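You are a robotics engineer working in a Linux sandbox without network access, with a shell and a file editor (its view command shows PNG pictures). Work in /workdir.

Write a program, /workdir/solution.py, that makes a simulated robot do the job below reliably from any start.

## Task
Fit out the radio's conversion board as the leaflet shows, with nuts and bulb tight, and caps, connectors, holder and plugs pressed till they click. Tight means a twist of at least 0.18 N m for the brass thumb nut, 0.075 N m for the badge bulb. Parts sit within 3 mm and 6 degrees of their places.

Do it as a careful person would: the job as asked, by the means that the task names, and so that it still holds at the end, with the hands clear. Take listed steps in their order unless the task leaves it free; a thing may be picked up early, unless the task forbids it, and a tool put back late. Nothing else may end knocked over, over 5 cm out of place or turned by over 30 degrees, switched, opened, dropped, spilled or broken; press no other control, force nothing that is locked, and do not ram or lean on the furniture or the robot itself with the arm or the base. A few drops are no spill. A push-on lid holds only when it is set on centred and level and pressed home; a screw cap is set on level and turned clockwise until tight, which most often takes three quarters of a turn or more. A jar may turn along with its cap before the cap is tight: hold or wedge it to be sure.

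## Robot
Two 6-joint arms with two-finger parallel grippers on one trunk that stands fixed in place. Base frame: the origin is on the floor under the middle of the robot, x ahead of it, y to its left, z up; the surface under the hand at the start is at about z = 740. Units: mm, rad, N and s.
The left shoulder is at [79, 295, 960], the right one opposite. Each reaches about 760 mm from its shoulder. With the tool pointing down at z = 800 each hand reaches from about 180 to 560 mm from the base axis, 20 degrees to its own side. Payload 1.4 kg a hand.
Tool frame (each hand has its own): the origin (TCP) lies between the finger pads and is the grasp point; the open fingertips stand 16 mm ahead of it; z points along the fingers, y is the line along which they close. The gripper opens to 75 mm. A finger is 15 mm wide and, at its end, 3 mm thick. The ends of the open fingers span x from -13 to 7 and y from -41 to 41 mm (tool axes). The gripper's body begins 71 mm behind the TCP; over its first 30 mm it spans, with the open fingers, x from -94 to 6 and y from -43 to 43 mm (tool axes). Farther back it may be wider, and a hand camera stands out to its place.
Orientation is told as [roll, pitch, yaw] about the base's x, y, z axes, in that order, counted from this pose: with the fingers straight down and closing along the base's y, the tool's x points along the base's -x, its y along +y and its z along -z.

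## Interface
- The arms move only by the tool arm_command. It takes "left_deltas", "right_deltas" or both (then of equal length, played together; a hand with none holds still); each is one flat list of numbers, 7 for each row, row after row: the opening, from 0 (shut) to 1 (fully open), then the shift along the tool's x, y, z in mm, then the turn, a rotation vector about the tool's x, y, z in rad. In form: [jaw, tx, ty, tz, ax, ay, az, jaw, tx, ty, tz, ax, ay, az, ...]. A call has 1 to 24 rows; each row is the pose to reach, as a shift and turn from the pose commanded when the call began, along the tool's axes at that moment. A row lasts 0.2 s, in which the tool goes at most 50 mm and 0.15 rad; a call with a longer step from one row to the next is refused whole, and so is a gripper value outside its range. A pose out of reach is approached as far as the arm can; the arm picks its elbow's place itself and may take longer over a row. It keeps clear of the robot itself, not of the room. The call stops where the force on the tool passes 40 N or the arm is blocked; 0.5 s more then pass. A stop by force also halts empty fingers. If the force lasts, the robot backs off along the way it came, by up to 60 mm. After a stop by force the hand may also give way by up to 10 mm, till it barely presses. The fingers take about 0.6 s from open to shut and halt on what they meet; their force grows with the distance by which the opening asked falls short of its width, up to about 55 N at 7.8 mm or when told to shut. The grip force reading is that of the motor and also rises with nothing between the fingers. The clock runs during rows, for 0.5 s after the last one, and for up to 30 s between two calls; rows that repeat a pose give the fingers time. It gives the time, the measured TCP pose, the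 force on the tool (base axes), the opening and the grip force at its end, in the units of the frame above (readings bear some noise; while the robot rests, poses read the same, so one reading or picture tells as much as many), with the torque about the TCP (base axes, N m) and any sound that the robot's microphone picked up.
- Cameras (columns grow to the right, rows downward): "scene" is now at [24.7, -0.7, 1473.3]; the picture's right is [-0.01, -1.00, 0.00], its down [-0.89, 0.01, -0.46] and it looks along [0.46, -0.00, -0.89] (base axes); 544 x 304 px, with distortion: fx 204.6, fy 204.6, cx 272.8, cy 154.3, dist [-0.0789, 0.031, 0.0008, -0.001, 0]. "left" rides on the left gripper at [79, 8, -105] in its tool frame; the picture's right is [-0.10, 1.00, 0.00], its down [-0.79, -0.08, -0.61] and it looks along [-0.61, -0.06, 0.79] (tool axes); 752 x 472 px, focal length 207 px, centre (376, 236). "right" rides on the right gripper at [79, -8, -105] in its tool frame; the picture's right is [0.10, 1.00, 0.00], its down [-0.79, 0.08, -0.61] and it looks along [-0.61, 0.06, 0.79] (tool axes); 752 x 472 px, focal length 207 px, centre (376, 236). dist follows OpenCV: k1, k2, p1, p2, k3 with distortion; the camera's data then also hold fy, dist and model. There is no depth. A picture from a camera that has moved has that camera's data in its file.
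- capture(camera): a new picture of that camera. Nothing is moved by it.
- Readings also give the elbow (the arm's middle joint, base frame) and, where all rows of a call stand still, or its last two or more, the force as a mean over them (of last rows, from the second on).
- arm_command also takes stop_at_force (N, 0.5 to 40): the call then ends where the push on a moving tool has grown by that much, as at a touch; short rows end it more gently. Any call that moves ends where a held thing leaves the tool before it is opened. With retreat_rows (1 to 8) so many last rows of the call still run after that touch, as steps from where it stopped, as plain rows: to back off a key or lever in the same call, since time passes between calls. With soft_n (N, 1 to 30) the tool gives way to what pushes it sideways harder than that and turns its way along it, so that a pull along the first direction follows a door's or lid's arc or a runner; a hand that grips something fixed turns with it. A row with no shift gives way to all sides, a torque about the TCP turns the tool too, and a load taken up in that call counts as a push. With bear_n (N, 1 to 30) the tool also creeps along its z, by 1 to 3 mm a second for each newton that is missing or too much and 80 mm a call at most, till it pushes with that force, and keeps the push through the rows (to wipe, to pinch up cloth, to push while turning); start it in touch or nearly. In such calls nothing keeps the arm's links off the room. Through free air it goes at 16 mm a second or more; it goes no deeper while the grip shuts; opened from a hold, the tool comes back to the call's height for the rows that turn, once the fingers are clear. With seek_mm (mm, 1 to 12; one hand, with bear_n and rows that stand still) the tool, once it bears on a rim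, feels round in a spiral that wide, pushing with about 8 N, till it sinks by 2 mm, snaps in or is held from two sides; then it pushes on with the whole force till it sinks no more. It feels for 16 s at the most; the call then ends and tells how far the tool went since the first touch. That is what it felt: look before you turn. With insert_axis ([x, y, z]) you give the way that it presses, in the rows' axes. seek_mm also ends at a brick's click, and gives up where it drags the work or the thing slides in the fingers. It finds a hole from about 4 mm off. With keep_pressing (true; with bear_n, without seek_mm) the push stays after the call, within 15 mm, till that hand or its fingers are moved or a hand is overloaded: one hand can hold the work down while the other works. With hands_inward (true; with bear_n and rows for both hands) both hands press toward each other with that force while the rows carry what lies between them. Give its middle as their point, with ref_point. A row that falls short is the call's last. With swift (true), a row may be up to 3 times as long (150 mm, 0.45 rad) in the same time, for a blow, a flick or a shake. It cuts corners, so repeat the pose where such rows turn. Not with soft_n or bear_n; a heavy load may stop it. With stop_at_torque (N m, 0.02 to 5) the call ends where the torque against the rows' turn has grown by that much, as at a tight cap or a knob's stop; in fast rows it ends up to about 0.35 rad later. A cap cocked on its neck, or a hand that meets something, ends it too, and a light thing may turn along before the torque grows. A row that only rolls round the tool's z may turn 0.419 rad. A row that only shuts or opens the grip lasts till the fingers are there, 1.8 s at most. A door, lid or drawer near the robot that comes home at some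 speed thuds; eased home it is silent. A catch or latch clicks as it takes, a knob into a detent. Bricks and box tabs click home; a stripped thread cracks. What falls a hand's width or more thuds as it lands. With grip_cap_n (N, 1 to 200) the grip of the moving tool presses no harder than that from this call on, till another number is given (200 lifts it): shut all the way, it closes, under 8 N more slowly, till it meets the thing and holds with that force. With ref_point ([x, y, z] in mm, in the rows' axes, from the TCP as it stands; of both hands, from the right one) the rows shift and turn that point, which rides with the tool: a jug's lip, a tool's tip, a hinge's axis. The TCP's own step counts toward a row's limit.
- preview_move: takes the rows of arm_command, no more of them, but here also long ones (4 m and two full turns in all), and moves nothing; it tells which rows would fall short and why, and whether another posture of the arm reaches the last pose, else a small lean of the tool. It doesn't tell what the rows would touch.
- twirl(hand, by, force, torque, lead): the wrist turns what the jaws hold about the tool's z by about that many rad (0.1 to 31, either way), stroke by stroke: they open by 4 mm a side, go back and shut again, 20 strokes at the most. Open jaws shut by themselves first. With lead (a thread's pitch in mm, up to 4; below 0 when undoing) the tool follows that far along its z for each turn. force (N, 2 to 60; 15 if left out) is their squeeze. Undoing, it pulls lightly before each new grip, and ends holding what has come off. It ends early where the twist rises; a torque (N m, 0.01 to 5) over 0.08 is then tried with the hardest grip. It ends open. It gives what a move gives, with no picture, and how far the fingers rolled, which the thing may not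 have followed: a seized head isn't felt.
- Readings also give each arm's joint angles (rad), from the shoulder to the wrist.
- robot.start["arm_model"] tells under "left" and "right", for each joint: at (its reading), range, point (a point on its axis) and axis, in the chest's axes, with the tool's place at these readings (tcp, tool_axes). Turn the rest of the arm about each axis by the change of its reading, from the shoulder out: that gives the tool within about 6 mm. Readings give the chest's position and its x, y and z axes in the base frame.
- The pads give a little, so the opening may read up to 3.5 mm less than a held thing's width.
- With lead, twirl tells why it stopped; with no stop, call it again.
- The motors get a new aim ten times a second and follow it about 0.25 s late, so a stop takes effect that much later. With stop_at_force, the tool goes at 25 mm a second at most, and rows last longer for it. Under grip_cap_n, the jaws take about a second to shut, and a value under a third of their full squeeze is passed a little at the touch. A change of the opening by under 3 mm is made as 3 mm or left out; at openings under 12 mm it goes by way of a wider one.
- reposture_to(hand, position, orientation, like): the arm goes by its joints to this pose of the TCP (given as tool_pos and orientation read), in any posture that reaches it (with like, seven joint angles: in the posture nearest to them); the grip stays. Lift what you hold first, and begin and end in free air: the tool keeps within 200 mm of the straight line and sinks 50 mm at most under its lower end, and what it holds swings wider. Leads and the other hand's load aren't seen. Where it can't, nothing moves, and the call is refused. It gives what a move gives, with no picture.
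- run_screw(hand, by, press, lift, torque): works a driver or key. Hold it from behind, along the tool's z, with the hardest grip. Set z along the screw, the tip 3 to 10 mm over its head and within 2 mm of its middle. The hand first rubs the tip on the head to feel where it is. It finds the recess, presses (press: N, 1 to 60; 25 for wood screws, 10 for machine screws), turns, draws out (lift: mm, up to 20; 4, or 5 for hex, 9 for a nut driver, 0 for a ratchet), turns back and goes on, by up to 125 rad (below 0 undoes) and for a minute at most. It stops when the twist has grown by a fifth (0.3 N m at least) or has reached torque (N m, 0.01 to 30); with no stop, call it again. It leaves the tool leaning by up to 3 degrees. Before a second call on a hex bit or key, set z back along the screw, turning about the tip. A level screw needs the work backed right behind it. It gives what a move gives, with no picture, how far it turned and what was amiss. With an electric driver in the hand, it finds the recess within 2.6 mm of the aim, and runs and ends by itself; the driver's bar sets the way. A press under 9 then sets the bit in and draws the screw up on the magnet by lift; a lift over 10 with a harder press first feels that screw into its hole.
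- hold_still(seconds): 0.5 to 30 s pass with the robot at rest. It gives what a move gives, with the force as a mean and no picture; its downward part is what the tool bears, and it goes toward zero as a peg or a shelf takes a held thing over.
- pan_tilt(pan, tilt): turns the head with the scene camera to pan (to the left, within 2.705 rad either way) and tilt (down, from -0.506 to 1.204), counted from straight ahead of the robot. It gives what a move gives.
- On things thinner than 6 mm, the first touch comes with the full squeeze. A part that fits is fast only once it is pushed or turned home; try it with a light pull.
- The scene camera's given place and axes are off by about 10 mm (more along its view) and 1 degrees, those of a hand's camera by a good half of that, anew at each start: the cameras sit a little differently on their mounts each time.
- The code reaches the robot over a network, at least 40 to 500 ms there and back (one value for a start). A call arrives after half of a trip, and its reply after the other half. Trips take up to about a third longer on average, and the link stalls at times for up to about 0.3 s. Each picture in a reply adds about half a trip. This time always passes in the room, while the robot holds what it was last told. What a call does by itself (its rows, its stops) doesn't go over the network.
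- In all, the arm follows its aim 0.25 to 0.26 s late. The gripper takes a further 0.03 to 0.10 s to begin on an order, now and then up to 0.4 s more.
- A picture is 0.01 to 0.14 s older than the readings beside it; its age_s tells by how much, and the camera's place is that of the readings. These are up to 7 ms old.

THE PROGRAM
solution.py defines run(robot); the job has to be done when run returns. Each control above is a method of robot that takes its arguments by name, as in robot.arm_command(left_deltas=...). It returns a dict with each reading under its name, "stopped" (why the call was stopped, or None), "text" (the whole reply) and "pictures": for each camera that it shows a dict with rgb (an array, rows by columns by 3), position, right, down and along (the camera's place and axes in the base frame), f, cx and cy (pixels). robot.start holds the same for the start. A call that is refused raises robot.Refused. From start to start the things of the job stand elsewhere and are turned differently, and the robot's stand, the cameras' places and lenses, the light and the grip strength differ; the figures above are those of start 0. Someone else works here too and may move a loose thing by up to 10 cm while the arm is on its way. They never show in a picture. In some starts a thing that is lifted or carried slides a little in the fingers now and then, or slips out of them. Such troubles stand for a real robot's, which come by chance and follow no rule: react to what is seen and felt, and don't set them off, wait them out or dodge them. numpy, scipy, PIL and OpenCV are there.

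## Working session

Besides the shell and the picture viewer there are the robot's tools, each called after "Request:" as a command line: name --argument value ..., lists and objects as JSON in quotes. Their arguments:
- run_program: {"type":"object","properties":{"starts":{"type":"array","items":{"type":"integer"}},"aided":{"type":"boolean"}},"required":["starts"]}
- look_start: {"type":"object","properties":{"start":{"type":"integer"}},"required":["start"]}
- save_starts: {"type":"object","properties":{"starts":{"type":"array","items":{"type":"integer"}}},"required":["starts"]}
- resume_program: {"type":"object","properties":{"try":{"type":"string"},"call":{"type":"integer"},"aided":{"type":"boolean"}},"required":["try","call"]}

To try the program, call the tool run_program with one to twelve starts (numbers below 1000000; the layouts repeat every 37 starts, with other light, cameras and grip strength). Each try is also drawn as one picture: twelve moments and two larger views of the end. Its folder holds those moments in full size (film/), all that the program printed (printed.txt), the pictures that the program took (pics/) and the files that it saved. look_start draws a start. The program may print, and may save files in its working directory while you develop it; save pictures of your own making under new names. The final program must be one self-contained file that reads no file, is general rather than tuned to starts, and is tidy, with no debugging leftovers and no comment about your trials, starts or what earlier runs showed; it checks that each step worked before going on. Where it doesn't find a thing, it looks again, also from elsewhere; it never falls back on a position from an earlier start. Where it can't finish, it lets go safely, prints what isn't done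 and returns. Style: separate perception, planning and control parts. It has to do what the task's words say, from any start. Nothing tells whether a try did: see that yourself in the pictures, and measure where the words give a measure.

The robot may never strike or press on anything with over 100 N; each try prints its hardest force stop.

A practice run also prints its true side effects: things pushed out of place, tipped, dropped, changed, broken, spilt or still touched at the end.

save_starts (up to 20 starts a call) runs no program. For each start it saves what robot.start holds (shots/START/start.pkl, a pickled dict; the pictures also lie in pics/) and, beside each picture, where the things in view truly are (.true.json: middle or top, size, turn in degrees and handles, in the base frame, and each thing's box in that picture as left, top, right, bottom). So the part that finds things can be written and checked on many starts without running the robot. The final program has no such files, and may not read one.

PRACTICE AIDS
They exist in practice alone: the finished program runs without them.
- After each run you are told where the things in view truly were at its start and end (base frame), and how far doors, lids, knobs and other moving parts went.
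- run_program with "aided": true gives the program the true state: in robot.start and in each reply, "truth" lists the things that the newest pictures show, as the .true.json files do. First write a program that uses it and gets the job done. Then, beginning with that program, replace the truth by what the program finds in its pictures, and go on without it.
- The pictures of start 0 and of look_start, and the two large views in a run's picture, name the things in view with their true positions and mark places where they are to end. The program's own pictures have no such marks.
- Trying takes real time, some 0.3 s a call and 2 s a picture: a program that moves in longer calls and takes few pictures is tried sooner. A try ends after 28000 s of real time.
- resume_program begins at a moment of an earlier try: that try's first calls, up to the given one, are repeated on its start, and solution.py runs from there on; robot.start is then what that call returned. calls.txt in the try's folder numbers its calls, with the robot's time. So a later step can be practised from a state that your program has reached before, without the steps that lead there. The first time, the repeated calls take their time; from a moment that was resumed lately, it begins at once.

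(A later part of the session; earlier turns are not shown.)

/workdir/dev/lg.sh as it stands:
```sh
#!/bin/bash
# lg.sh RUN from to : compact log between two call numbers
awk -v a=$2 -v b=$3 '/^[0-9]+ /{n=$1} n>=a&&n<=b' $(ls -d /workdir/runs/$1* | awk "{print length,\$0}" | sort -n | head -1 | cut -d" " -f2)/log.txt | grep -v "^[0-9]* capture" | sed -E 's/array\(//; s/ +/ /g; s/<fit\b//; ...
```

View /workdir/v/a.png

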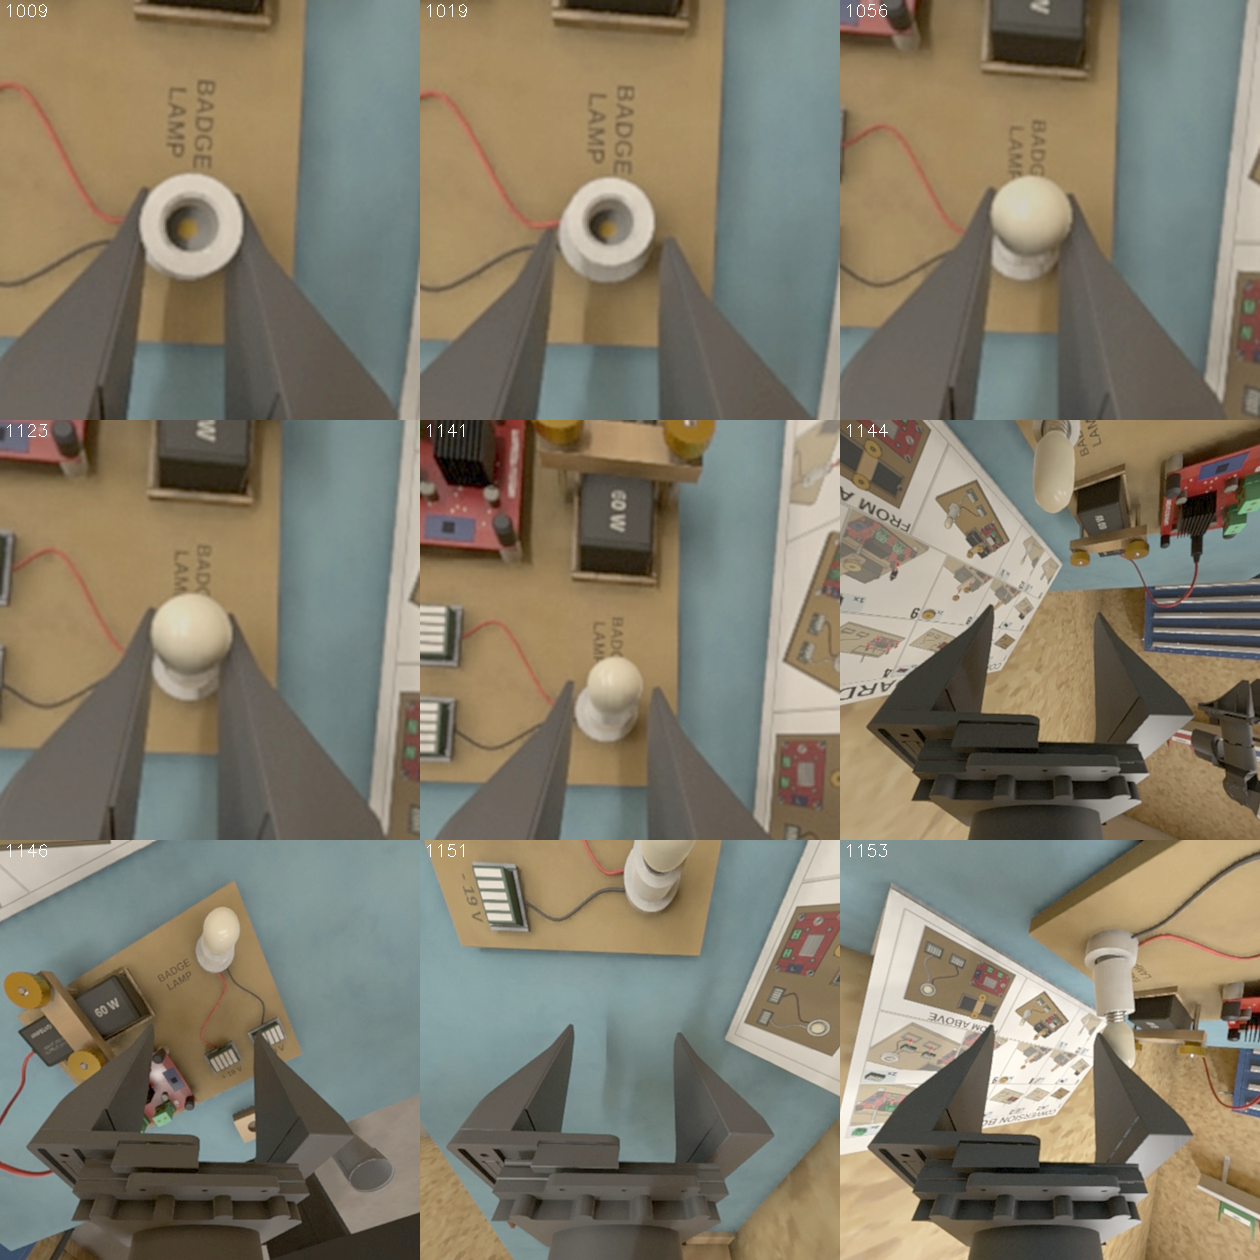

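```bash
cd /workdir && cat dev/mi.sh; dev/mi.sh 038 | head -70; cat src/b_models.py | sed -n 120,349p
```

```text
#!/bin/bash
# mi.sh RUNprefix : the glide before each miss
for f in /workdir/runs/$1*/log.txt; do awk -v f=$(basename $(dirname $f)) '/^STEP/{s=$3" "$4} /^[0-9]+ [0-9]+s /{n=$1; F=$0; sub(/.* F /,"",F); sub(/ M .*/,"",F)} /^ +at /{a=$0} /MISSED/{print f,s,n,"F",F,a,$0}' $f; done | tr -s ' ' | sed 's/038_start//; s/MISSED/tried/; s/next.*//'
112 14 thumb 714 F [-4.6 1.2 6.8] at [ 1.5 0.5 13.5 0.1 -0.1 0. ] tried [0.14 0.96] 
112 14 thumb 719 F [-3. 1.5 6.5] at [ 2.6 -0. 14.1 -0.1 -0.6 0. ] tried [-0.42 -0.56] 
112 14 thumb 724 F [-8.7 4.6 6.8] at [ 2.1 1.1 8.2 0.2 -0.3 -0. ] tried [ 2.33 -0.92] 
112 14 thumb 731 F [-5.4 1.2 6.3] at [ 1.3 0.4 9.8 -0.1 -0.9 -0. ] tried [-1.51 0.97] 
112 14 thumb 738 F [-5.9 0.8 9.8] at [ 2. 1.9 10.1 0.2 -0.2 -0. ] tried [1.88 0.62] 
112 14 thumb 744 F [-2.6 2. 0.4] at [ 1.1 -1.1 11.1 -0.3 -0.7 -0. ] tried [-2.79 -0.16] 
117 19 bulb 1014 F [ 0.5 -3.5 4.5] at [ 4. -0.2 17.2 0. -1.8 0. ] tried [ 0.79 -0.26] 
119 3 spacer 129 F [-4.9 -5.7 6.5] at [ 3.3 -1.9 25.4 -0.4 -2. -0. ] tried [ 0.62 -0.13] 
119 3 spacer 136 F [-7.1 -0.4 12.9] at [ 3.6 -2.6 13.1 -0.7 -2.4 0. ] tried [-0.55 -0.27] 
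119 3 spacer 142 F [-3.3 0.3 7.8] at [ 2.6 -0.1 26. -0.3 -1.5 0. ] tried [-0.09 0.87] 
119 3 spacer 148 F [-10.2 -1.4 14.8] at [ 4. -3.4 14.6 -0.6 -2.7 -0. ] tried [-0.33 -1.03] 
119 3 spacer 154 F [-3.5 0.1 7.8] at [ 4.8 0.5 26.9 0.3 -1.7 0. ] tried [1.82 0.68] 
119 3 spacer 160 F [-4.3 -0.1 7.6] at [ 2.3 0.1 27.1 0. -1.6 -0. ] tried [-0.67 1.18] 
119 3 spacer 190 F [ 1.5 -0.2 5.7] at [ 3.1 0.1 24. 0.3 -1.4 0. ] tried [-0.18 0.45] 
119 19 bulb 1059 F [-5.6 -0.4 1.5] at [ 1.6 -2.2 14.1 -0.6 -0.7 0. ] tried [0.4 0.07] 
119 19 bulb 1064 F [-3.1 0.2 2.5] at [ 1.3 -2.5 14.9 -0.9 -0.5 -0. ] tried [-0.91 -0.23] 
119 19 bulb 1068 F [1.7 1.2 2.1] at [ 1.3 -3.4 15. -0.9 -0.6 0. ] tried [1.05 0.17] 
119 19 bulb 1076 F [-6.6 -1.6 1.1] at [ 2.5 -3.1 15.4 -0.7 -0.7 -0. ] tried [-0.16 0.26] 
119 19 bulb 1081 F [ 1.1 -1.1 5. ] at [-0.2 -0.7 18.2 -0.3 -1. -0. ] tried [ 0.27 -2.5 ] 
119 19 bulb 1089 F [-5.2 -1. 1. ] at [ 4.2 -3.8 13.6 -1. -0.9 0. ] tried [0.26 1.76] 
119 19 bulb 1128 F [-4.2 -0.1 2.7] at [ 0.8 -3. 14.9 -0.7 -0.6 -0. ] tried [-0.13 -0.58] 
119 19 bulb 1132 F [0.2 0.9 2.8] at [ 1.1 -1.9 15.6 -0.5 -0.8 -0. ] tried [-0.37 0.15] 
122 3 spacer 184 F [-0.5 0.3 2.3] at [ 0.8 -0.5 21.5 -0.1 -0.4 -0. ] tried [-1.02 -0.47] 
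122 13 thumb 597 F [0.7 0.1 0.3] at [-0.2 -0.1 11.4 -0.1 -0.2 0. ] tried [-1.08 0.1 ] 
124 14 thumb 873 F [-0.1 1.7 4.7] at [ 2.5 -3.5 12.3 -0.7 -1. -0. ] tried [-0.09 0.18] 
124 14 thumb 878 F [-5.7 2.6 5.3] at [ 1. 0.9 13.9 -0.1 -0.6 0. ] tried [1.16 0.34] 
124 14 thumb 882 F [ 0.2 -0.5 4.1] at [ 1.9 -2.8 12.3 -0.2 -0.3 -0. ] tried [-2.63 -1.3 ] 
124 14 thumb 886 F [2.5 1. 5. ] at [ 2.1 -2.8 12.5 -0.3 -0.8 0. ] tried [-1.65 -0.11] 
124 14 thumb 890 F [-1.4 2.3 5.9] at [ 0.6 2.8 14.4 -0.1 -0.5 0. ] tried [2.64 0.83] 
124 14 thumb 895 F [1.6 2.4 7.3] at [ 2.4 0.9 14.5 0. -0.5 0. ] tried [ 0.52 -0.38] 
126 19 bulb 1383 F [-7.7 -0.2 2.4] at [ 1.8 1.4 15.4 0.5 -0.7 -0. ] tried [0.02 0.57] 
126 19 bulb 1388 F [ 4.7 -3.1 3.4] at [ 0.7 0.6 15.1 0.1 -0.9 0. ] tried [ 0.76 -1.15] 
126 19 bulb 1392 F [-0.9 -1.6 4.3] at [ 1.7 2. 14.8 0.2 -0.9 -0. ] tried [-0.76 0.3 ] 
126 19 bulb 1396 F [ 1.3 -0.4 3.8] at [ 3.1 0.3 15.7 0.3 -0.8 -0. ] tried [1.4 1.04] 


def block(xy, size, z0, z1, colour, **looks):
    return Prism(slab(xy, size, z0, z1), colour, **looks)


def rod(xy, radius, z0, z1, colour, **looks):
    return Cone(xy, (z0, radius), (z1, radius), colour, **looks)


def hole(xy, radius, z, colour):
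    return rod(xy, radius, z - 0.05, z + 0.05, colour)


def lathe(profile, colour, **looks):
    return [Cone((0, 0), a, b, colour, **looks) for a, b in zip(profile, profile[1:]) if b[0] > a[0]]


def fence(xy, inner, wall, z0, z1, colour, bevel, **looks):
    """Four walls round a pocket, with a bevel that leads into it."""
    section = [(0, z0), (0, z1 - bevel), (bevel, z1), (wall, z1), (wall, z0)]
    return [Prism([(xy[0] + i * (inner[0] / 2 + out), xy[1] + j * (inner[1] / 2 + out), z)
                   for out, z in section for i, j in ends], colour, **looks)
            for ends in (((1, 1), (1, -1)), ((-1, 1), (-1, -1)), ((1, 1), (-1, 1)), ((1, -1), (-1, -1)))]


# One finger by levels along the tool's z: (z, rear edge, thickness); the front edge is at x = 6.
FINGER = np.array([(15.4, -4.7, 3.2), (0, -17.4, 5.7), (-8, -22.6, 7), (-40, -43.5, 19.7), (-62, -90, 23)])
FINGER_FRONT, FULL_GAP = 6.0, 75.0
PAD_POINTS = np.array([(x, 0, z) for x in (-4, 0, 2.5, 4.5) for z in (4, 8, 11, 13.5)])    # between the pads


def finger(side, gap):
    return [Prism([(x, side * (gap / 2 + y), z) for z, rear, thick in FINGER[levels]
                   for x in (FINGER_FRONT, rear) for y in (0, thick)], GREY, sharp=sharp, shade=0)
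            for levels, sharp in ((slice(0, 3), True), (slice(2, 4), True), (slice(3, 5), False))]


FINGER_SOLIDS = {side: finger(side, 0) for side in (1, -1)}
PALM_SOLIDS = [block((-44, 0), (100, 90), -100, -62, GREY)]
CAMERA_AT = np.array([79.0, 0.0, -105.0])
TRUNK_FRONT, TRUNK_TOP, SHOULDER_RADIUS = 170.0, 905.0, 80.0


def _finger_balls():
    for z in (13.8, 11, 7.5, 4, 0, -5, -11, -18, -26, -35, -45, -55):
        rear, thick = (np.interp(-z, -FINGER[:, 0], FINGER[:, k]) for k in (1, 2))
        r = thick / 2
        for x in np.linspace(FINGER_FRONT - r, rear + r, int((FINGER_FRONT - rear) / thick) + 2):
            yield x, r, z, r


FINGER_BALLS = np.array(list(_finger_balls()))
PALM_BALLS = np.array(
    [(x, y, z, 10) for x in np.linspace(-85, -3, 6) for y in np.linspace(-36, 36, 5) for z in (-71, -92)]
    + [(-88, y, -68, 15) for y in np.linspace(-32, 32, 5)]
    + [(-44, 0, z, r) for z, r in ((-125, 36), (-165, 36), (-205, 40), (-240, 48))]
    + [(x, 0, -126, 13) for x in (10, 30, 50)] + [(86, y, -115, 21.5) for y in (-8, 8)])


def gripper_balls(gap):
    """Spheres (x, y, z, radius) that fill the gripper, in the tool frame."""
    balls = FINGER_BALLS + (0, gap / 2, 0, 0)
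    return np.vstack([balls, balls * (1, -1, 1, 1), PALM_BALLS])


def gripper_bodies(tool, gap):
    return [(PALM_SOLIDS, tool)] + [(solids, tool @ pose(p=(0, side * gap / 2, 0)))
                                    for side, solids in FINGER_SOLIDS.items()]


@dataclass(frozen=True)
class Grip:
    """Where a part is held: the fingers close along its "x" or "y" over `point`,
    which then lies `depth` ahead of the TCP."""
    axis: str
    width: float
    point: tuple
    depth: float


@dataclass(frozen=True)
class Thread:
    """How a part is screwed home."""
    pitch: float
    squeeze: float
    tight: float    # the twist that counts as tight, with a margin
    limit: float    # the rise of the twist at which a stroke is stopped
    push: float     # on the last turn, so that what the part is screwed into doesn't turn along


UPRIGHT, UPSIDE_DOWN, ON_SIDE, ON_BACK = np.eye(3), rot("x", np.pi), rot("y", np.pi / 2), rot("x", -np.pi / 2)


@dataclass(eq=False)
class Kind:
    """A kind of thing. Its frame stands at the middle of its foot, as it is fitted."""
    name: str
    solids: list
    palette: tuple = ()         # the colours by which it is spotted
    count: int = 1
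    rests: tuple = (UPRIGHT,)   # the ways in which it can lie, the usual one first
    turns: int = 1              # how often it looks the same in a turn about z; 0 if round
    grips: tuple = ()
    squeeze: float = 40.0
    entry: float = 0.0          # how deep it goes into its place
    approach: float = 12.0      # from how far over that it has to come straight down
    stop: float = 0.0           # how far over its seat it rests till it is pressed or screwed
    capture: float = 2.0        # from how far aside it still slides in
    clicks: bool = False
    thread: Thread = None
    self_righting: float = 0.0  # the lean from which it safely settles upright
    lean: float = 0.0           # how far it may lean about its x when it is taken or let go
    tilt_cost: float = 0.3      # how much a tool tilted by 45 degrees hampers fitting it
    cord_free: tuple = ()       # sizes of the areas round its middle in which the cord would be caught

    def __post_init__(self):
        self.corners = np.vstack([s.corners for s in self.solids])
        self.low, self.high = self.corners.min(0), self.corners.max(0)
        self.middle = (self.low + self.high) / 2
        self.radius = norm(self.corners - self.middle, axis=1).max()

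    @property
    def hull(self):
        """Points that fill its bounding box."""
        ticks = [np.linspace(a, b, int((b - a) / 16) + 2) for a, b in zip(self.low, self.high)]
        return np.stack(np.meshgrid(*ticks), -1).reshape(-1, 3)

    def resting(self, R, xy, floor=TABLE):
        """The pose with axes R and the middle over xy, touching the floor."""
        middle, lowest = R @ self.middle, (R[..., 2, :] @ self.corners.T).min(-1)
        return pose(R, (np.asarray(xy) @ np.eye(2, 3) - middle) * (1, 1, 0)
                    + np.multiply.outer(floor - lowest, UP))


BOARD_TOP, POST_TOP, STUD_TOP, PCB = 15.0, 41.0, 75.0, 1.6
AMP_AT, TRAY_AT, SEAT_AT = np.array([-62.65, -44.9]), np.array([-58.5, 52.5]), (86, 50.5)
CLIPS_AT, STUDS_AT = [(44, -52), (100, -52)], [TRAY_AT + (0, y) for y in (34, -34)]
AMP_HOLES = [(x, y) for y in (32, -32) for x in (-49, 49)]
SOCKETS_AT, JACK_AT = [(-18, -27), (18, -27)], (-42, 0)
CORD_ROOT, CORD_LENGTH = np.array([-65.0, 0.0, 17.0]), 230.0    # from the power supply to the plug

OPEN_FINGERS = Kind("open fingers", finger(1, FULL_GAP) + finger(-1, FULL_GAP))
BOARD = Kind("board", [
    block((0, 0), (260, 190), 3, BOARD_TOP, MDF),
    *[rod(AMP_AT + xy, 1.8, BOARD_TOP, POST_TOP, WHITE) for xy in AMP_HOLES],
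    *[rod(xy, 2.7, BOARD_TOP, STUD_TOP, STEEL, sharp=False) for xy in STUDS_AT],
    *fence(TRAY_AT, (112.8, 44.7), 4.1, BOARD_TOP, 22, (165, 120, 72), 2, shade=0.5),
    *[s for xy in CLIPS_AT for s in fence(xy, (30.9, 20.8), 3, BOARD_TOP, 20.2, (135, 128, 122), 1.2, shade=0.6)],
    rod(SEAT_AT, 18, BOARD_TOP, 27, WHITE), hole(SEAT_AT, 9.1, 27, (100, 85, 65))])
LEAFLET = Kind("leaflet", [
    Prism([(x, y, z) for x, z in outline for y in (-212, 212)], colour, sharp=sharp, shade=0.1)
    for outline, colour, sharp in ((((0, 0), (0, 4), (75, 124), (76, 122)), WHITE, True),
                                   (((75, 124), (76, 122), (170, 276), (171, 274)), WHITE, False),
                                   (((2, 0), (171, 272), (175, 0)), MDF, False))])
STAND = Kind("stand", [
    block((0, 0), (40, 100), 0, 17, WOOD),
    hole((0, 27), 9.75, 17, (120, 90, 55)), hole((0, -27), 7.5, 17, (120, 90, 55))], (WOOD,))
SPACER = Kind("spacer", [
    rod((0, 0), 6, 0, 14, WHITE), *[hole((0, 0), 2.3, z, (90, 85, 75)) for z in (0, 14)]],
    (WHITE, CREAM), count=4, rests=(UPRIGHT, ON_SIDE), turns=0, grips=(Grip("y", 12, (0, 0, 8), 9),),
    entry=26, self_righting=25 * DEG)
AMP = Kind("amplifier", [
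    block((0, 0), (110, 76), 0, PCB, RED), *[hole(xy, 2.45, PCB, MAT) for xy in AMP_HOLES],
    block((0, 9), (38, 26), PCB, 23, (16, 14, 12)), block((46, 0), (15.4, 28.5), PCB, 2.1, BLUE),
    rod(JACK_AT, 7, PCB, 13, BLACK), hole(JACK_AT, 3.5, 13, (8, 6, 6)),
    *[s for xy in SOCKETS_AT for s in fence(xy, (15.6, 10.6), 2.25, PCB, 8.8, GREEN, 1, shade=0.6)],
    *[rod((x, y), 4, PCB, 9.7, STEEL) for x in (-27, 27) for y in (-11, 24.3)]],
    (RED, BLACK, GREEN, BLUE), grips=(Grip("y", 26, (0, 9, 15), 6), Grip("x", 38, (0, 7, 17), 8)), squeeze=50, entry=12)
CAP = Kind("cap", [
    *lathe([(0, 5.9), (13.1, 5.9), (15, 4)], BLACK, shade=0.6), hole((0, 0), 2.7, 0, (22, 20, 18))],
    (BLACK,), count=4, rests=(ON_SIDE, UPRIGHT, UPSIDE_DOWN), turns=0, grips=(Grip("y", 12, (0, 0, 7.5), 9.5),),
    squeeze=55, entry=10.4, stop=1.5, clicks=True, self_righting=25 * DEG)
TERMINAL = Kind("terminal block", [
    block((0, 0), (15.2, 10.2), 0, 7, GREEN), block((0, 0), (17, 13), 7, 22, GREEN),
    *[block((x, y), (4, 0.1), 10, 15, (35, 50, 25)) for x in (-4, 4) for y in (-6.5, 6.5)],
    *[hole((x, 0), 2.5, 22, STEEL) for x in (-4, 4)]],
    (GREEN,), count=2, rests=(ON_BACK, UPRIGHT, ON_SIDE, UPSIDE_DOWN), turns=2,
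    grips=(Grip("x", 17, (0, 0, 15), 9), Grip("y", 13, (0, 0, 15), 9)),
    squeeze=55, entry=7, stop=6, capture=1.5, clicks=True, self_righting=10 * DEG, tilt_cost=0.8)
SUPPLY = Kind("power supply", [
    Prism(slab((0, 0), (110, 42.3), 1.5, 30.5) + slab((0, 0), (107, 39.3), 0, 32), BLACK),
    block((-60, 0), (10, 7.5), 13, 20.5, BLACK),
    *[block(xy, size, 32, 32.1, PRINT, sharp=False) for xy, size in (((32, -1), (24, 7.5)), ((-18, 10), (57, 4)))]],
    (BLACK,), grips=tuple(Grip("y", 43, (x, 0, 21), 3) for x in (0, -17, 17, -28, 28)), squeeze=55, entry=5.6,
    approach=58, lean=20 * DEG, cord_free=((90, 66),))
BAR = Kind("clamp bar", [
    block((0, 0), (22, 90), 0, 12, WOOD),
    *[hole((0, y), 3.65, z, (60, 50, 35)) for y in (-34, 34) for z in (0, 12)]],
    (WOOD,), rests=(UPRIGHT, ON_SIDE), turns=2, grips=(Grip("x", 22, (0, 0, 6.5), 9.5),), entry=28,
    cord_free=((22, 88), (42, 28)))
NUT = Kind("thumb nut", [
    *lathe([(0, 7.7), (7, 7.7), (7, 13), (15, 13)], BRASS, shade=0.55, glint=GLINTING_BRASS),
    *[hole((0, 0), 3.1, z, (30, 25, 10)) for z in (0, 15)]],
    (BRASS, GLINTING_BRASS), count=2, rests=(UPRIGHT, UPSIDE_DOWN, ON_SIDE), turns=0,
    grips=(Grip("y", 26, (0, 0, 11), 8),), entry=16, stop=5.5, thread=Thread(1.0, 50, 0.35, 0.4, 0),
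    cord_free=((36, 22), (22, 36)))
PLUG = Kind("plug", [
    rod((0, 0), 2.75, 0, 9, STEEL, sharp=False),
    *lathe([(9, 5.8), (30.5, 5.8), (30.5, 4.2), (40.5, 2.4)], BLACK)],
    (BLACK,), rests=(ON_SIDE,), turns=0, grips=(Grip("y", 11.6, (0, 0, 21), 9.5),),
    squeeze=55, entry=9, stop=8, clicks=True)
LEVER = Kind("lever connector", [
    block((0, 0), (30, 20), 0, 12.5, DARK_GREEN),
    *[block((5.67 * i, 0), (4.3, 16.3), 12.5, 14, WHITE) for i in range(-2, 3)]],
    (DARK_GREEN, PALE_GREEN, WHITE), count=2, rests=(UPRIGHT, ON_BACK, ON_SIDE, UPSIDE_DOWN), turns=2,
    grips=(Grip("y", 20, (0, 0, 11.5), 10), Grip("x", 30, (0, 0, 11.5), 10)),
    squeeze=55, entry=5, stop=4, capture=1.5, clicks=True)
HOLDER = Kind("lamp holder", [
    *lathe([(0, 9), (11, 9), (11, 13.1), (45.3, 13.1)], WHITE, shade=0.3),
    hole((0, 0), 6.3, 45.3, (140, 125, 110))],
    (WHITE, CREAM), rests=(ON_SIDE, UPRIGHT, UPSIDE_DOWN), turns=0, grips=(Grip("y", 26, (0, 0, 30), 4),),
    squeeze=55, entry=11.5, stop=10, clicks=True, self_righting=8 * DEG)
BULB = Kind("bulb", [
    rod((0, 0), 5.9, 0, 20.4, STEEL, sharp=False),
    *lathe([(20.4, 6.9), (26.6, 11.2), (46.3, 11.2), (52.6, 8.6), (56, 3.2)], CREAM, shade=0.1)],
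    (WHITE, CREAM), rests=(ON_SIDE,), turns=0, grips=(Grip("y", 22.4, (0, 0, 37), 5.5),), squeeze=20,
    entry=18, stop=5, thread=Thread(2.0, 35, 0.1, 0.25, 22))

# Room on and beside the board that will be taken up.
FITTINGS = Kind("fittings", [
    block(AMP_AT, (110, 76), BOARD_TOP, 52, RED), block(TRAY_AT, (110, 43), BOARD_TOP, 47, BLACK),
    block(TRAY_AT, (26, 94), 47, STUD_TOP, WOOD)])
CORD_ARCH = Kind("cord", [Prism(
    [(-95, -60, 95), (-95, -30, 95), (-140, -60, 85), (-110, 20, 90), (-125, 58, 40), (-170, -40, 60),
     (-170, 55, 60), (-180, -40, 0), (-180, 55, 0), (-125, -60, 0), (-125, 58, 0)], BLACK)])

LOOSE_KINDS = (AMP, SUPPLY, STAND, BAR, LEVER, BULB, HOLDER, NUT, TERMINAL, PLUG, SPACER, CAP)
```

```bash
cd /workdir && dev/lg.sh 038_start119 111 150 130 | grep -v "fit board" | head -90
```

```text
 fit spacer 47 0.76 0 [0.3 -0.3 0.8 0.2 -0.4 -0. ]
 RESTS [0.1 -0.42 0.64 -0.06 -0.14 0. ] 
CHECKPOINT 111
STEP fit 3 spacer
 LEG spacer [621. -308. 747.] right yaw -120 tilt -20 -> yaw 161 tilt -20 final lean -0.00 width 12
112 202s r travel<pick<fetch 14 [585.9 -64.3 837. ] F [4.2 1.2 0.6]  gap 25.6 0.1
113 206s r travel<pick<fetch 14 [624.8 -316.9 800.5] F [-0.4 -1.4 1.7]  gap 25.6 0.1
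 fit spacer 45 0.01 7 [-1.8 4.4 -1.2 0. 0.6 0.8]
 fit spacer 46 0.26 19 [6.2 14.3 1.9 0. 0.3 0.5]
 fit spacer 44 0.91 16 [8. 9.2 6.2 -8.6 -1.6 0.4]
115 208s r glide<pick<fetch 3 [630.5 -306.5 783.7] F [-3.4 0.6 1.1]  gap 25.6 0.0
116 209s r glide<pick<fetch 3 [629.9 -309. 769.5] F [0.7 0.1 1.4]  gap 25.6 0.1
 fit spacer 52 0.91 5 [0.5 -1.7 1.6 -2.2 1.8 6.3]
118 212s r settle<pick<fetch 4 [629.2 -311.3 767. ] F [0.1 -0.4 -0.1]  gap 25.6 0.1
119 213s r close<pick<fetch 2 [629.1 -311.4 766.5] F [2.98 -0.69 -0.09]  gap 10.9 37.8
120 215s r glide<rise<pick 3 [628.8 -311.1 787.4] F [-0.2 0.3 -2.5]  gap 10.9 37.4
 fit spacer 33 0.88 1 [0.1 -1.2 -2.5 -1.1 0.2 0. ]
122 220s r travel<come_over 22 [531. -118.5 832.5] F [-2.8 -0.1 -2.1]  gap 10.9 37.4
123 226s r travel<come_over 22 [450.2 83.8 859.2] F [-2.7 -2.7 2.2]  gap 10.9 37.6
 fit spacer 34 0.96 0 [-0.1 0. -1.1 0.1 0.9 0.1]
125 228s r glide<come_over 4 [452.7 77.5 824.2] F [-0.1 1.3 1.5]  gap 10.9 37.5
 at [-0.2 0.9 38.7 0.2 0.1 -0. ]
 fit spacer 33 0.93 0 [-0.1 0. -0.9 0.2 0.6 0. ]
 seen [1.1 0.2 39.1 -0. 0.3 -0. ] slid [-0.1 -2.9 -11.8] sd [0.2 0.3] 
127 230s r glide 3 [450.4 78.9 814.4] F [0.2 -0.7 1.2]  gap 10.9 37.3
 at [0.4 -0.3 29.2 -0.2 0.2 0. ]
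 fit spacer 34 0.93 0 [-0.1 0. -0.8 0.2 0.6 0. ]
 seen [0.6 0.1 29.7 -0.3 0.4 0. ] slid [-0.2 -2.9 -11.9] sd [0.2 0.3] 
129 232s r glide 4 [451.3 76.3 809.6] F [-4.9 -5.7 6.5]  gap 10.9 37.7
 at [3.3 -1.9 25.4 -0.4 -2. -0. ]
 MISSED [0.62 -0.13] next [-0.5 0. ]
130 234s r glide 4 [451.5 76.7 815.4] F [0.2 -0.2 -3.7]  gap 10.9 37.5
 at [0.8 -0.4 30.6 -0.1 -0.9 0. ]
131 235s r glide 2 [451.9 76.2 814.2] F [-0.7 0.4 1.8]  gap 10.9 37.1
 at [1.3 -0.8 29.4 -0. -0.8 -0. ]
 fit spacer 34 0.96 0 [-0. 0. -0.6 0.2 0.5 0. ]
 seen [0.9 -0.6 29.6 -0.2 -0.7 0. ] slid [-0.2 -2.9 -12.1] sd [0.2 0.3] 
133 237s r settle 4 [450.9 77.3 814.4] F [-1. -1. 0.2]  gap 10.9 37.7
 at [1. -0.6 29.7 -0.2 -0.7 0. ]
134 239s r settle 4 [450.1 77.7 813.3] F [-1.2 -1.1 1. ]  gap 10.9 37.4
 at [-0.4 -0.4 28.6 -0.2 -0.1 0. ]
135 240s r glide 4 [449.7 77.2 803.6] F [-0.6 0.4 1.1]  gap 10.9 37.4
 at [-1.6 -0.8 18.8 -0.3 0.3 -0. ]
136 243s r glide 5 [451.4 75.4 795.8] F [-7.1 -0.4 12.9]  gap 10.9 33.0
 at [3.6 -2.6 13.1 -0.7 -2.4 0. ]
 fit spacer 46 0.93 5 [0. -0.4 5.8 -0. 1.6 -0. ]
 seen [0.7 -1. 15.2 -0.9 -2.4 -0. ] slid [0.3 -3.4 -12.3] sd [0.2 0.3] 
 MISSED [-0.55 -0.27] next [0. 1.]
138 245s r glide 6 [453.5 75.4 813.6] F [0.8 0.9 -1.6]  gap 10.9 32.8
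 at [-0.5 0.5 29.9 -0.2 0.2 -0. ]
139 247s r glide 2 [452.3 75.9 812.2] F [0.9 2.1 0.9]  gap 10.9 33.3
 at [-1. 0.3 28.4 0.1 0.3 0. ]
 fit spacer 46 0.89 3 [0.2 -0.5 5.1 0. 1.2 0. ]
 seen [1.8 -1.6 28.1 -0.1 0.5 -0. ] slid [0.7 -3.7 -12.4] sd [0.2 0.2] 
141 249s r settle 4 [450.3 79.4 812.6] F [-2.9 -5.3 2.4]  gap 10.9 32.7
 at [-0.4 0.8 28.6 -0.1 0.4 -0. ]
142 251s r glide 4 [452.1 77.6 809. ] F [-3.3 0.3 7.8]  gap 10.9 32.8
 at [2.6 -0.1 26. -0.3 -1.5 0. ]
 MISSED [-0.09 0.87] next [-0.5 -1.5]
143 252s r glide 4 [451.9 76. 815. ] F [1.4 2.7 -1.4]  gap 10.9 33.3
 at [0.5 -0.6 31. 0. -0.6 -0. ]
144 253s r glide 2 [451.5 76.4 813.9] F [0.3 0.5 1.2]  gap 10.9 33.4
 at [0.5 -0.6 29.9 0. -0.6 -0. ]
 fit spacer 45 0.95 3 [0.1 -0.4 3.9 0.2 1.1 0. ]
 seen [1.1 -1.1 30.5 -0.1 -0.4 -0. ] slid [1. -4. -12.5] sd [0.2 0.2] 
146 256s r settle 4 [451.1 76.2 812.2] F [-0.1 0.9 0.6]  gap 10.9 33.2
 at [0. -1.1 28.7 0. 0. -0. ]
147 257s r glide 4 [451.4 75.7 802.7] F [-0.4 0.3 2.7]  gap 10.9 33.9
 at [0.4 -1.4 19.1 0.2 -0. 0. ]
148 259s r glide 5 [451.5 74.4 795.6] F [-10.2 -1.4 14.8]  gap 11.1 33.7
 at [4. -3.4 14.6 -0.6 -2.7 -0. ]
 fit spacer 47 0.96 3 [-0. -0.3 4.2 0.1 1.2 -0. ]
 seen [1.1 -1.2 16.6 -0.6 -2.8 0. ] slid [1.4 -4.4 -12.6] sd [0.1 0.2] 
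 MISSED [-0.33 -1.03] next [1.5 1. ]
150 262s r glide 6 [454.7 74.8 812.2] F [0.2 0. -2.5]  gap 10.9 33.8
 at [0.7 1. 29.7 -0. 0. 0. ]
```

```bash
cd /workdir && dev/lg.sh 038_start112 697 770 130 | grep -v -E "fit (board|amp)" | head -130
```

```text
697 1130s l glide<rise<screw 3 [650.5 101.2 833.1] F [0.3 0.3 -2.8]  gap 35.7 0.0
 SCREWED False 4.31
CHECKPOINT 697
STEP fit 14 thumb nut
698 1133s l travel<observe<cord_by 10 [705.5 372.2 838.3] F [-0.2 0.3 0.6]  gap 74.7 0.0
 CORD False
 LEG thumb nut [734. 367. 748.] left yaw 0 tilt 50 -> yaw 0 tilt 50 final lean -0.00 width 26
700 1136s l travel<pick<fetch 3 [715. 368.8 784.4] F [-4.6 -0.8 0.7]  gap 39.7 0.0
 fit thumb nut 74 0.92 1 [1.8 1. -0.2 0.1 -0.2 0. ]
702 1138s l glide<pick<fetch 3 [715.3 372.8 769.1] F [-5.3 -1. 1.3]  gap 39.7 0.0
703 1139s l glide<pick<fetch 3 [716.5 369.6 753.5] F [-0.1 0.4 -0.2]  gap 39.7 0.0
 fit thumb nut 78 0.88 1 [2.4 0.3 0.2 -0.3 -0. -0.1]
705 1142s l close<pick<fetch 2 [718. 370. 753.5] F [-3.33 -0.43 1.08]  gap 25.0 34.1
706 1143s l glide<rise<pick 3 [717.1 370.5 772.3] F [-0.5 0.3 -3.3]  gap 25.0 33.7
 fit thumb nut 65 0.84 1 [5.8 -0.3 -0.2 -0.2 -0.3 0. ]
708 1147s l travel<come_over 12 [581.6 92.3 844. ] F [1.1 -0.6 1.9]  gap 25.0 34.9
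 at [0.2 0.4 30.9 0.2 -0.1 -0. ]
 fit thumb nut 66 0.85 3 [6.7 -0.4 -0.6 -0.2 -0.4 -0. ]
710 1148s l glide<come_over 1 [583.2 96.6 840.9] F [-5.4 3.5 1. ]  gap 25.0 34.3
 at [-1. 1.1 27. 0.2 0. -0. ]
 fit thumb nut 54 0.93 3 [5. -0.3 -0.5 -0.1 -0.2 0. ]
 seen [-0.2 2.5 27.6 0.2 -0.1 0. ] slid [1.6 -0.6 0.2] sd [0.2 1. ] 
712 1150s l glide 3 [582.7 92.6 833.1] F [-3. 0.8 1.9]  gap 25.0 34.2
 at [-0.2 0.4 19.6 0.1 -0.2 -0. ]
 fit thumb nut 55 0.78 1 [3.5 -0.2 -0.3 0.1 -0. 0. ]
 seen [0.1 1. 19.3 0.1 -0.2 0. ] slid [1.6 -0.6 0.2] sd [0.2 1. ] 
714 1153s l glide 4 [584.5 92.9 826.8] F [-4.6 1.2 6.8]  gap 25.0 33.8
 at [1.5 0.5 13.5 0.1 -0.1 0. ]
 MISSED [0.14 0.96] next [0. -0.5]
715 1154s l glide 4 [584.3 92.5 834.2] F [1.2 -1.2 -3.2]  gap 25.0 33.9
 at [1.3 0.2 20.4 0. 0. -0. ]
716 1155s l glide 2 [583.6 91.8 833.1] F [-2.5 2.3 0.5]  gap 25.0 33.9
 at [0.8 -0. 19.3 0. 0.1 -0. ]
 fit thumb nut 67 0.43 7 [-14. 0.6 1.1 0.7 0.3 -0. ]
 fit thumb nut 59 0.63 1 [-3.5 0.2 1.1 0.2 -0.6 -0. ]
 fit thumb nut 58 0.68 0 [-3.3 0.2 1.1 0.1 -1.1 -0. ]
 SLID
 seen [1.1 0.2 20.5 0.1 -0.2 -0. ] slid [1. -1.1 -0.1] sd [0.2 1.1] 
718 1158s l settle 4 [583.1 93.3 831.5] F [1.8 -0.4 0. ]  gap 25.0 33.8
 at [-0.4 -0.6 18.7 -0.1 0.2 -0. ]
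719 1159s l glide 4 [585.2 91.9 826.3] F [-3. 1.5 6.5]  gap 24.8 33.9
 at [2.6 -0. 14.1 -0.1 -0.6 0. ]
 MISSED [-0.42 -0.56] next [2. 0.]
720 1161s l glide 4 [585.2 92.9 832.4] F [2.3 -0.8 -1.1]  gap 24.8 32.9
 at [1.7 -1. 19.7 -0. -0. 0. ]
721 1162s l glide 2 [585.5 92.7 831.9] F [-1.7 -0.1 1.7]  gap 24.8 33.8
 at [2. -1.3 19.2 -0.1 -0.1 -0. ]
 fit thumb nut 35 0.35 3 [-0.8 0.1 0.3 -0.5 0.8 0. ]
 fit thumb nut 52 0.50 0 [-0.2 0. 1.1 0. -0.3 0. ]
 fit thumb nut 52 0.49 0 [-0.3 0. 1.1 -0.2 -0.8 -0. ]
 seen [2.3 -0.9 19.2 -0.1 -0.1 0. ] slid [1. -1.1 -0.1] sd [0.2 1.1] 
723 1164s l glide 4 [584.7 93.3 821.5] F [-3.3 1.3 3.3]  gap 24.8 33.6
 at [1.5 -0.1 8.8 -0.1 -0.1 -0. ]
724 1165s l glide 2 [585. 93.8 820.4] F [-8.7 4.6 6.8]  gap 24.8 34.0
 at [2.1 1.1 8.2 0.2 -0.3 -0. ]
 fit thumb nut 66 0.42 2 [-3.2 0.1 0.4 -0.4 0.3 -0. ]
 fit thumb nut 65 0.59 1 [-2.3 0.1 1.6 0. -0.7 -0. ]
 fit thumb nut 62 0.60 0 [-1.7 0. 1.5 -0.2 -1.8 -0. ]
 SLID
 seen [1.6 -0.1 10.4 0.2 -0.7 0. ] slid [-0.1 -2.1 -0.5] sd [0.2 1.2] 
 MISSED [2.33 -0.92] next [-2. 0.]
726 1167s l glide 4 [582.8 94.3 832.5] F [4. -2.7 -2.7]  gap 24.8 33.9
 at [-0.8 -0.4 21.7 0. -0.4 -0. ]
727 1169s l glide 2 [582.3 93.9 831.2] F [0.4 0.5 0.6]  gap 24.8 34.1
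 at [-1.3 -0.7 20.4 -0. -0.2 -0. ]
 fit thumb nut 54 0.44 0 [0.3 -0. -0.1 -0.2 -0.3 -0. ]
 fit thumb nut 54 0.47 0 [-0.2 0. -0.1 -0.2 -0.3 -0. ]
 fit thumb nut 54 0.51 0 [-0.5 0. -0.1 -0.1 -0.5 -0. ]
 seen [-0.9 1. 19.9 0.1 -0.1 0. ] slid [-0.1 -2.1 -0.5] sd [0.1 1.2] 
729 1171s l settle 4 [581. 92. 830.3] F [-3.6 1.5 2.3]  gap 24.8 33.9
 at [-1.5 1. 19. 0.1 -0. 0. ]
730 1172s l glide 4 [583.8 91.2 821.7] F [-0.1 0.7 1.5]  gap 24.8 34.2
 at [1.3 -0.2 10.6 -0.2 -0.8 0. ]
731 1174s l glide 2 [583.7 91.6 820.5] F [-5.4 1.2 6.3]  gap 24.8 33.6
 at [1.3 0.4 9.8 -0.1 -0.9 -0. ]
 fit thumb nut 65 0.56 1 [-3.2 0.2 0.1 0.2 -0.9 0. ]
 fit thumb nut 65 0.44 0 [-0.1 -0. -0.6 -0.2 -0.3 -0. ]
 fit thumb nut 60 0.53 0 [0.7 -0.1 -0.5 -0.4 -2. -0. ]
 seen [1.6 -0.1 10.4 -0.1 -1.3 -0. ] slid [-0.1 -2.1 -0.8] sd [0.2 1.2] 
 MISSED [-1.51 0.97] next [2. 0.5]
733 1176s l glide 4 [585.4 93.5 829.9] F [-0.1 0. -2.5]  gap 24.8 33.6
 at [2. -0.3 19. 0.2 -0.1 -0. ]
734 1177s l glide 2 [584.9 93.9 828.9] F [1. -0.6 0.8]  gap 24.8 33.8
 at [1.5 0.1 17.9 0.2 -0. 0. ]
 fit thumb nut 68 0.42 2 [-7.8 0.4 0.5 0.4 -0.3 -0. ]
 fit thumb nut 67 0.46 2 [-7.6 0.4 0.3 0.3 -0.2 -0. ]
 fit thumb nut 66 0.51 1 [-6.6 0.4 0.3 0.3 -1. -0. ]
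 seen [1.4 0.1 17.3 0.3 0. -0. ] slid [-0.1 -2.1 -0.8] sd [0.1 1.2] 
736 1179s l settle 4 [585.5 94.5 830.1] F [0.9 -1.1 0.5]  gap 24.8 33.4
 at [1.9 0.6 18.7 -0.1 0.1 0. ]
737 1181s l glide 4 [584.7 92.4 822.1] F [-1.6 1.1 4.3]  gap 24.8 33.9
 at [1.9 0.8 10.7 0. 0.1 0. ]
738 1182s l glide 2 [585. 94.2 820.4] F [-5.9 0.8 9.8]  gap 24.8 33.4
 at [2. 1.9 10.1 0.2 -0.2 -0. ]
 fit thumb nut 62 0.58 0 [-0.9 0. 0.1 -0. -0.5 -0. ]
 fit thumb nut 66 0.61 1 [-4.7 0.2 0.1 0.3 -0.5 -0. ]
 fit thumb nut 66 0.60 1 [-4.4 0.2 0.1 0.2 -0.7 0. ]
 seen [1.6 0.1 10.5 0.2 -0.4 -0. ] slid [-0. -2.2 -1. ] sd [0.2 1.1] 
 MISSED [1.88 0.62] next [-2.5 -0.5]
740 1184s l glide 4 [582.1 92.7 832.2] F [4. -3.1 -1.6]  gap 24.8 34.0
 at [-0.9 -0.4 21.2 -0.1 -0.6 -0. ]
741 1186s l glide 2 [581.3 92.8 831.1] F [1. -0.5 0.3]  gap 24.8 33.5
 at [-1.7 -0.3 20.1 -0. -0.5 0. ]
 fit thumb nut 56 0.46 0 [-1.4 0.1 0.1 0.1 -0.2 0. ]
 fit thumb nut 55 0.48 0 [-1. 0.1 0. -0. -0.4 -0. ]
 fit thumb nut 52 0.53 0 [-0.7 0. 0. -0.1 -0.8 -0. ]
 seen [-1.5 0.9 19.6 0. -0.5 -0. ] slid [-0. -2.2 -1.1] sd [0.1 1.1] 
743 1188s l settle 4 [580.5 92.4 831. ] F [-0.1 -0.1 0.8]  gap 24.8 33.9
 at [-2.8 -0.1 19.4 -0.1 0.2 0. ]
744 1189s l glide 4 [584.2 91.5 822.6] F [-2.6 2. 0.4]  gap 24.8 33.7
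 at [1.1 -1.1 11.1 -0.3 -0.7 -0. ]
 MISSED [-2.79 -0.16] next [0. -1.5]
745 1191s l glide 4 [583.5 92. 831.5] F [0. 0.6 -2.2]  gap 24.8 33.7
 at [-0.1 -1.2 19.9 -0. 0.2 -0. ]
 TROUBLE the thumb nut does not go in
746 1192s l glide<rise<recover 4 [584. 92.4 851.5] F [1.7 -1.6 -2.4]  gap 24.8 33.5
 at [0.1 -1.9 40. -0.1 0.2 0. ]
747 1196s l travel<lay<recover 12 [431.2 378.6 770.5] F [-2.3 -3.2 1.7]  gap 24.8 33.4
 fit thumb nut 62 0.61 1 [-1.3 1.4 0. -0.3 0. 0. ]
 fit thumb nut 65 0.63 0 [-1.6 1.6 -0.1 -0.3 -0. 0. ]
 fit thumb nut 65 0.63 0 [-1.5 1.6 -0.1 -0.5 -0.1 -0. ]
749 1198s l glide<lay<recover 3 [431.1 378.8 754.6] F [-2.2 -1.8 1.8]  gap 24.8 33.4
750 1199s l glide<lay<recover 3 [431.9 377.5 753.5] F [-3.5 -0.8 6.4]  gap 24.8 33.4
751 1200s l open<let_go<lay 1 [433. 378.3 753.4] F [-1.33 0.3 3.41]  gap 33.8 0.1
752 1202s l glide<withdraw<let_go 4 [425.4 387.8 777.5] F [2. -0.5 -2.3]  gap 33.8 0.1
 fit thumb nut 76 0.91 0 [0.5 1.2 0.3 -0.3 -0.5 -0. ]
754 1203s l open<recover<do 1 [424.8 388. 777.7] F [2.48 0.99 -2. ]  gap 40.8 0.0
755 1204s l glide<recover<do 3 [425.2 387.4 797.1] F [0.7 0.4 -2. ]  gap 40.8 0.0
756 1208s l travel<observe<cord_by 12 [453.3 314.5 799.4] F [-0.1 0.3 2.4]  gap 74.9 0.0
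 CORD False
```

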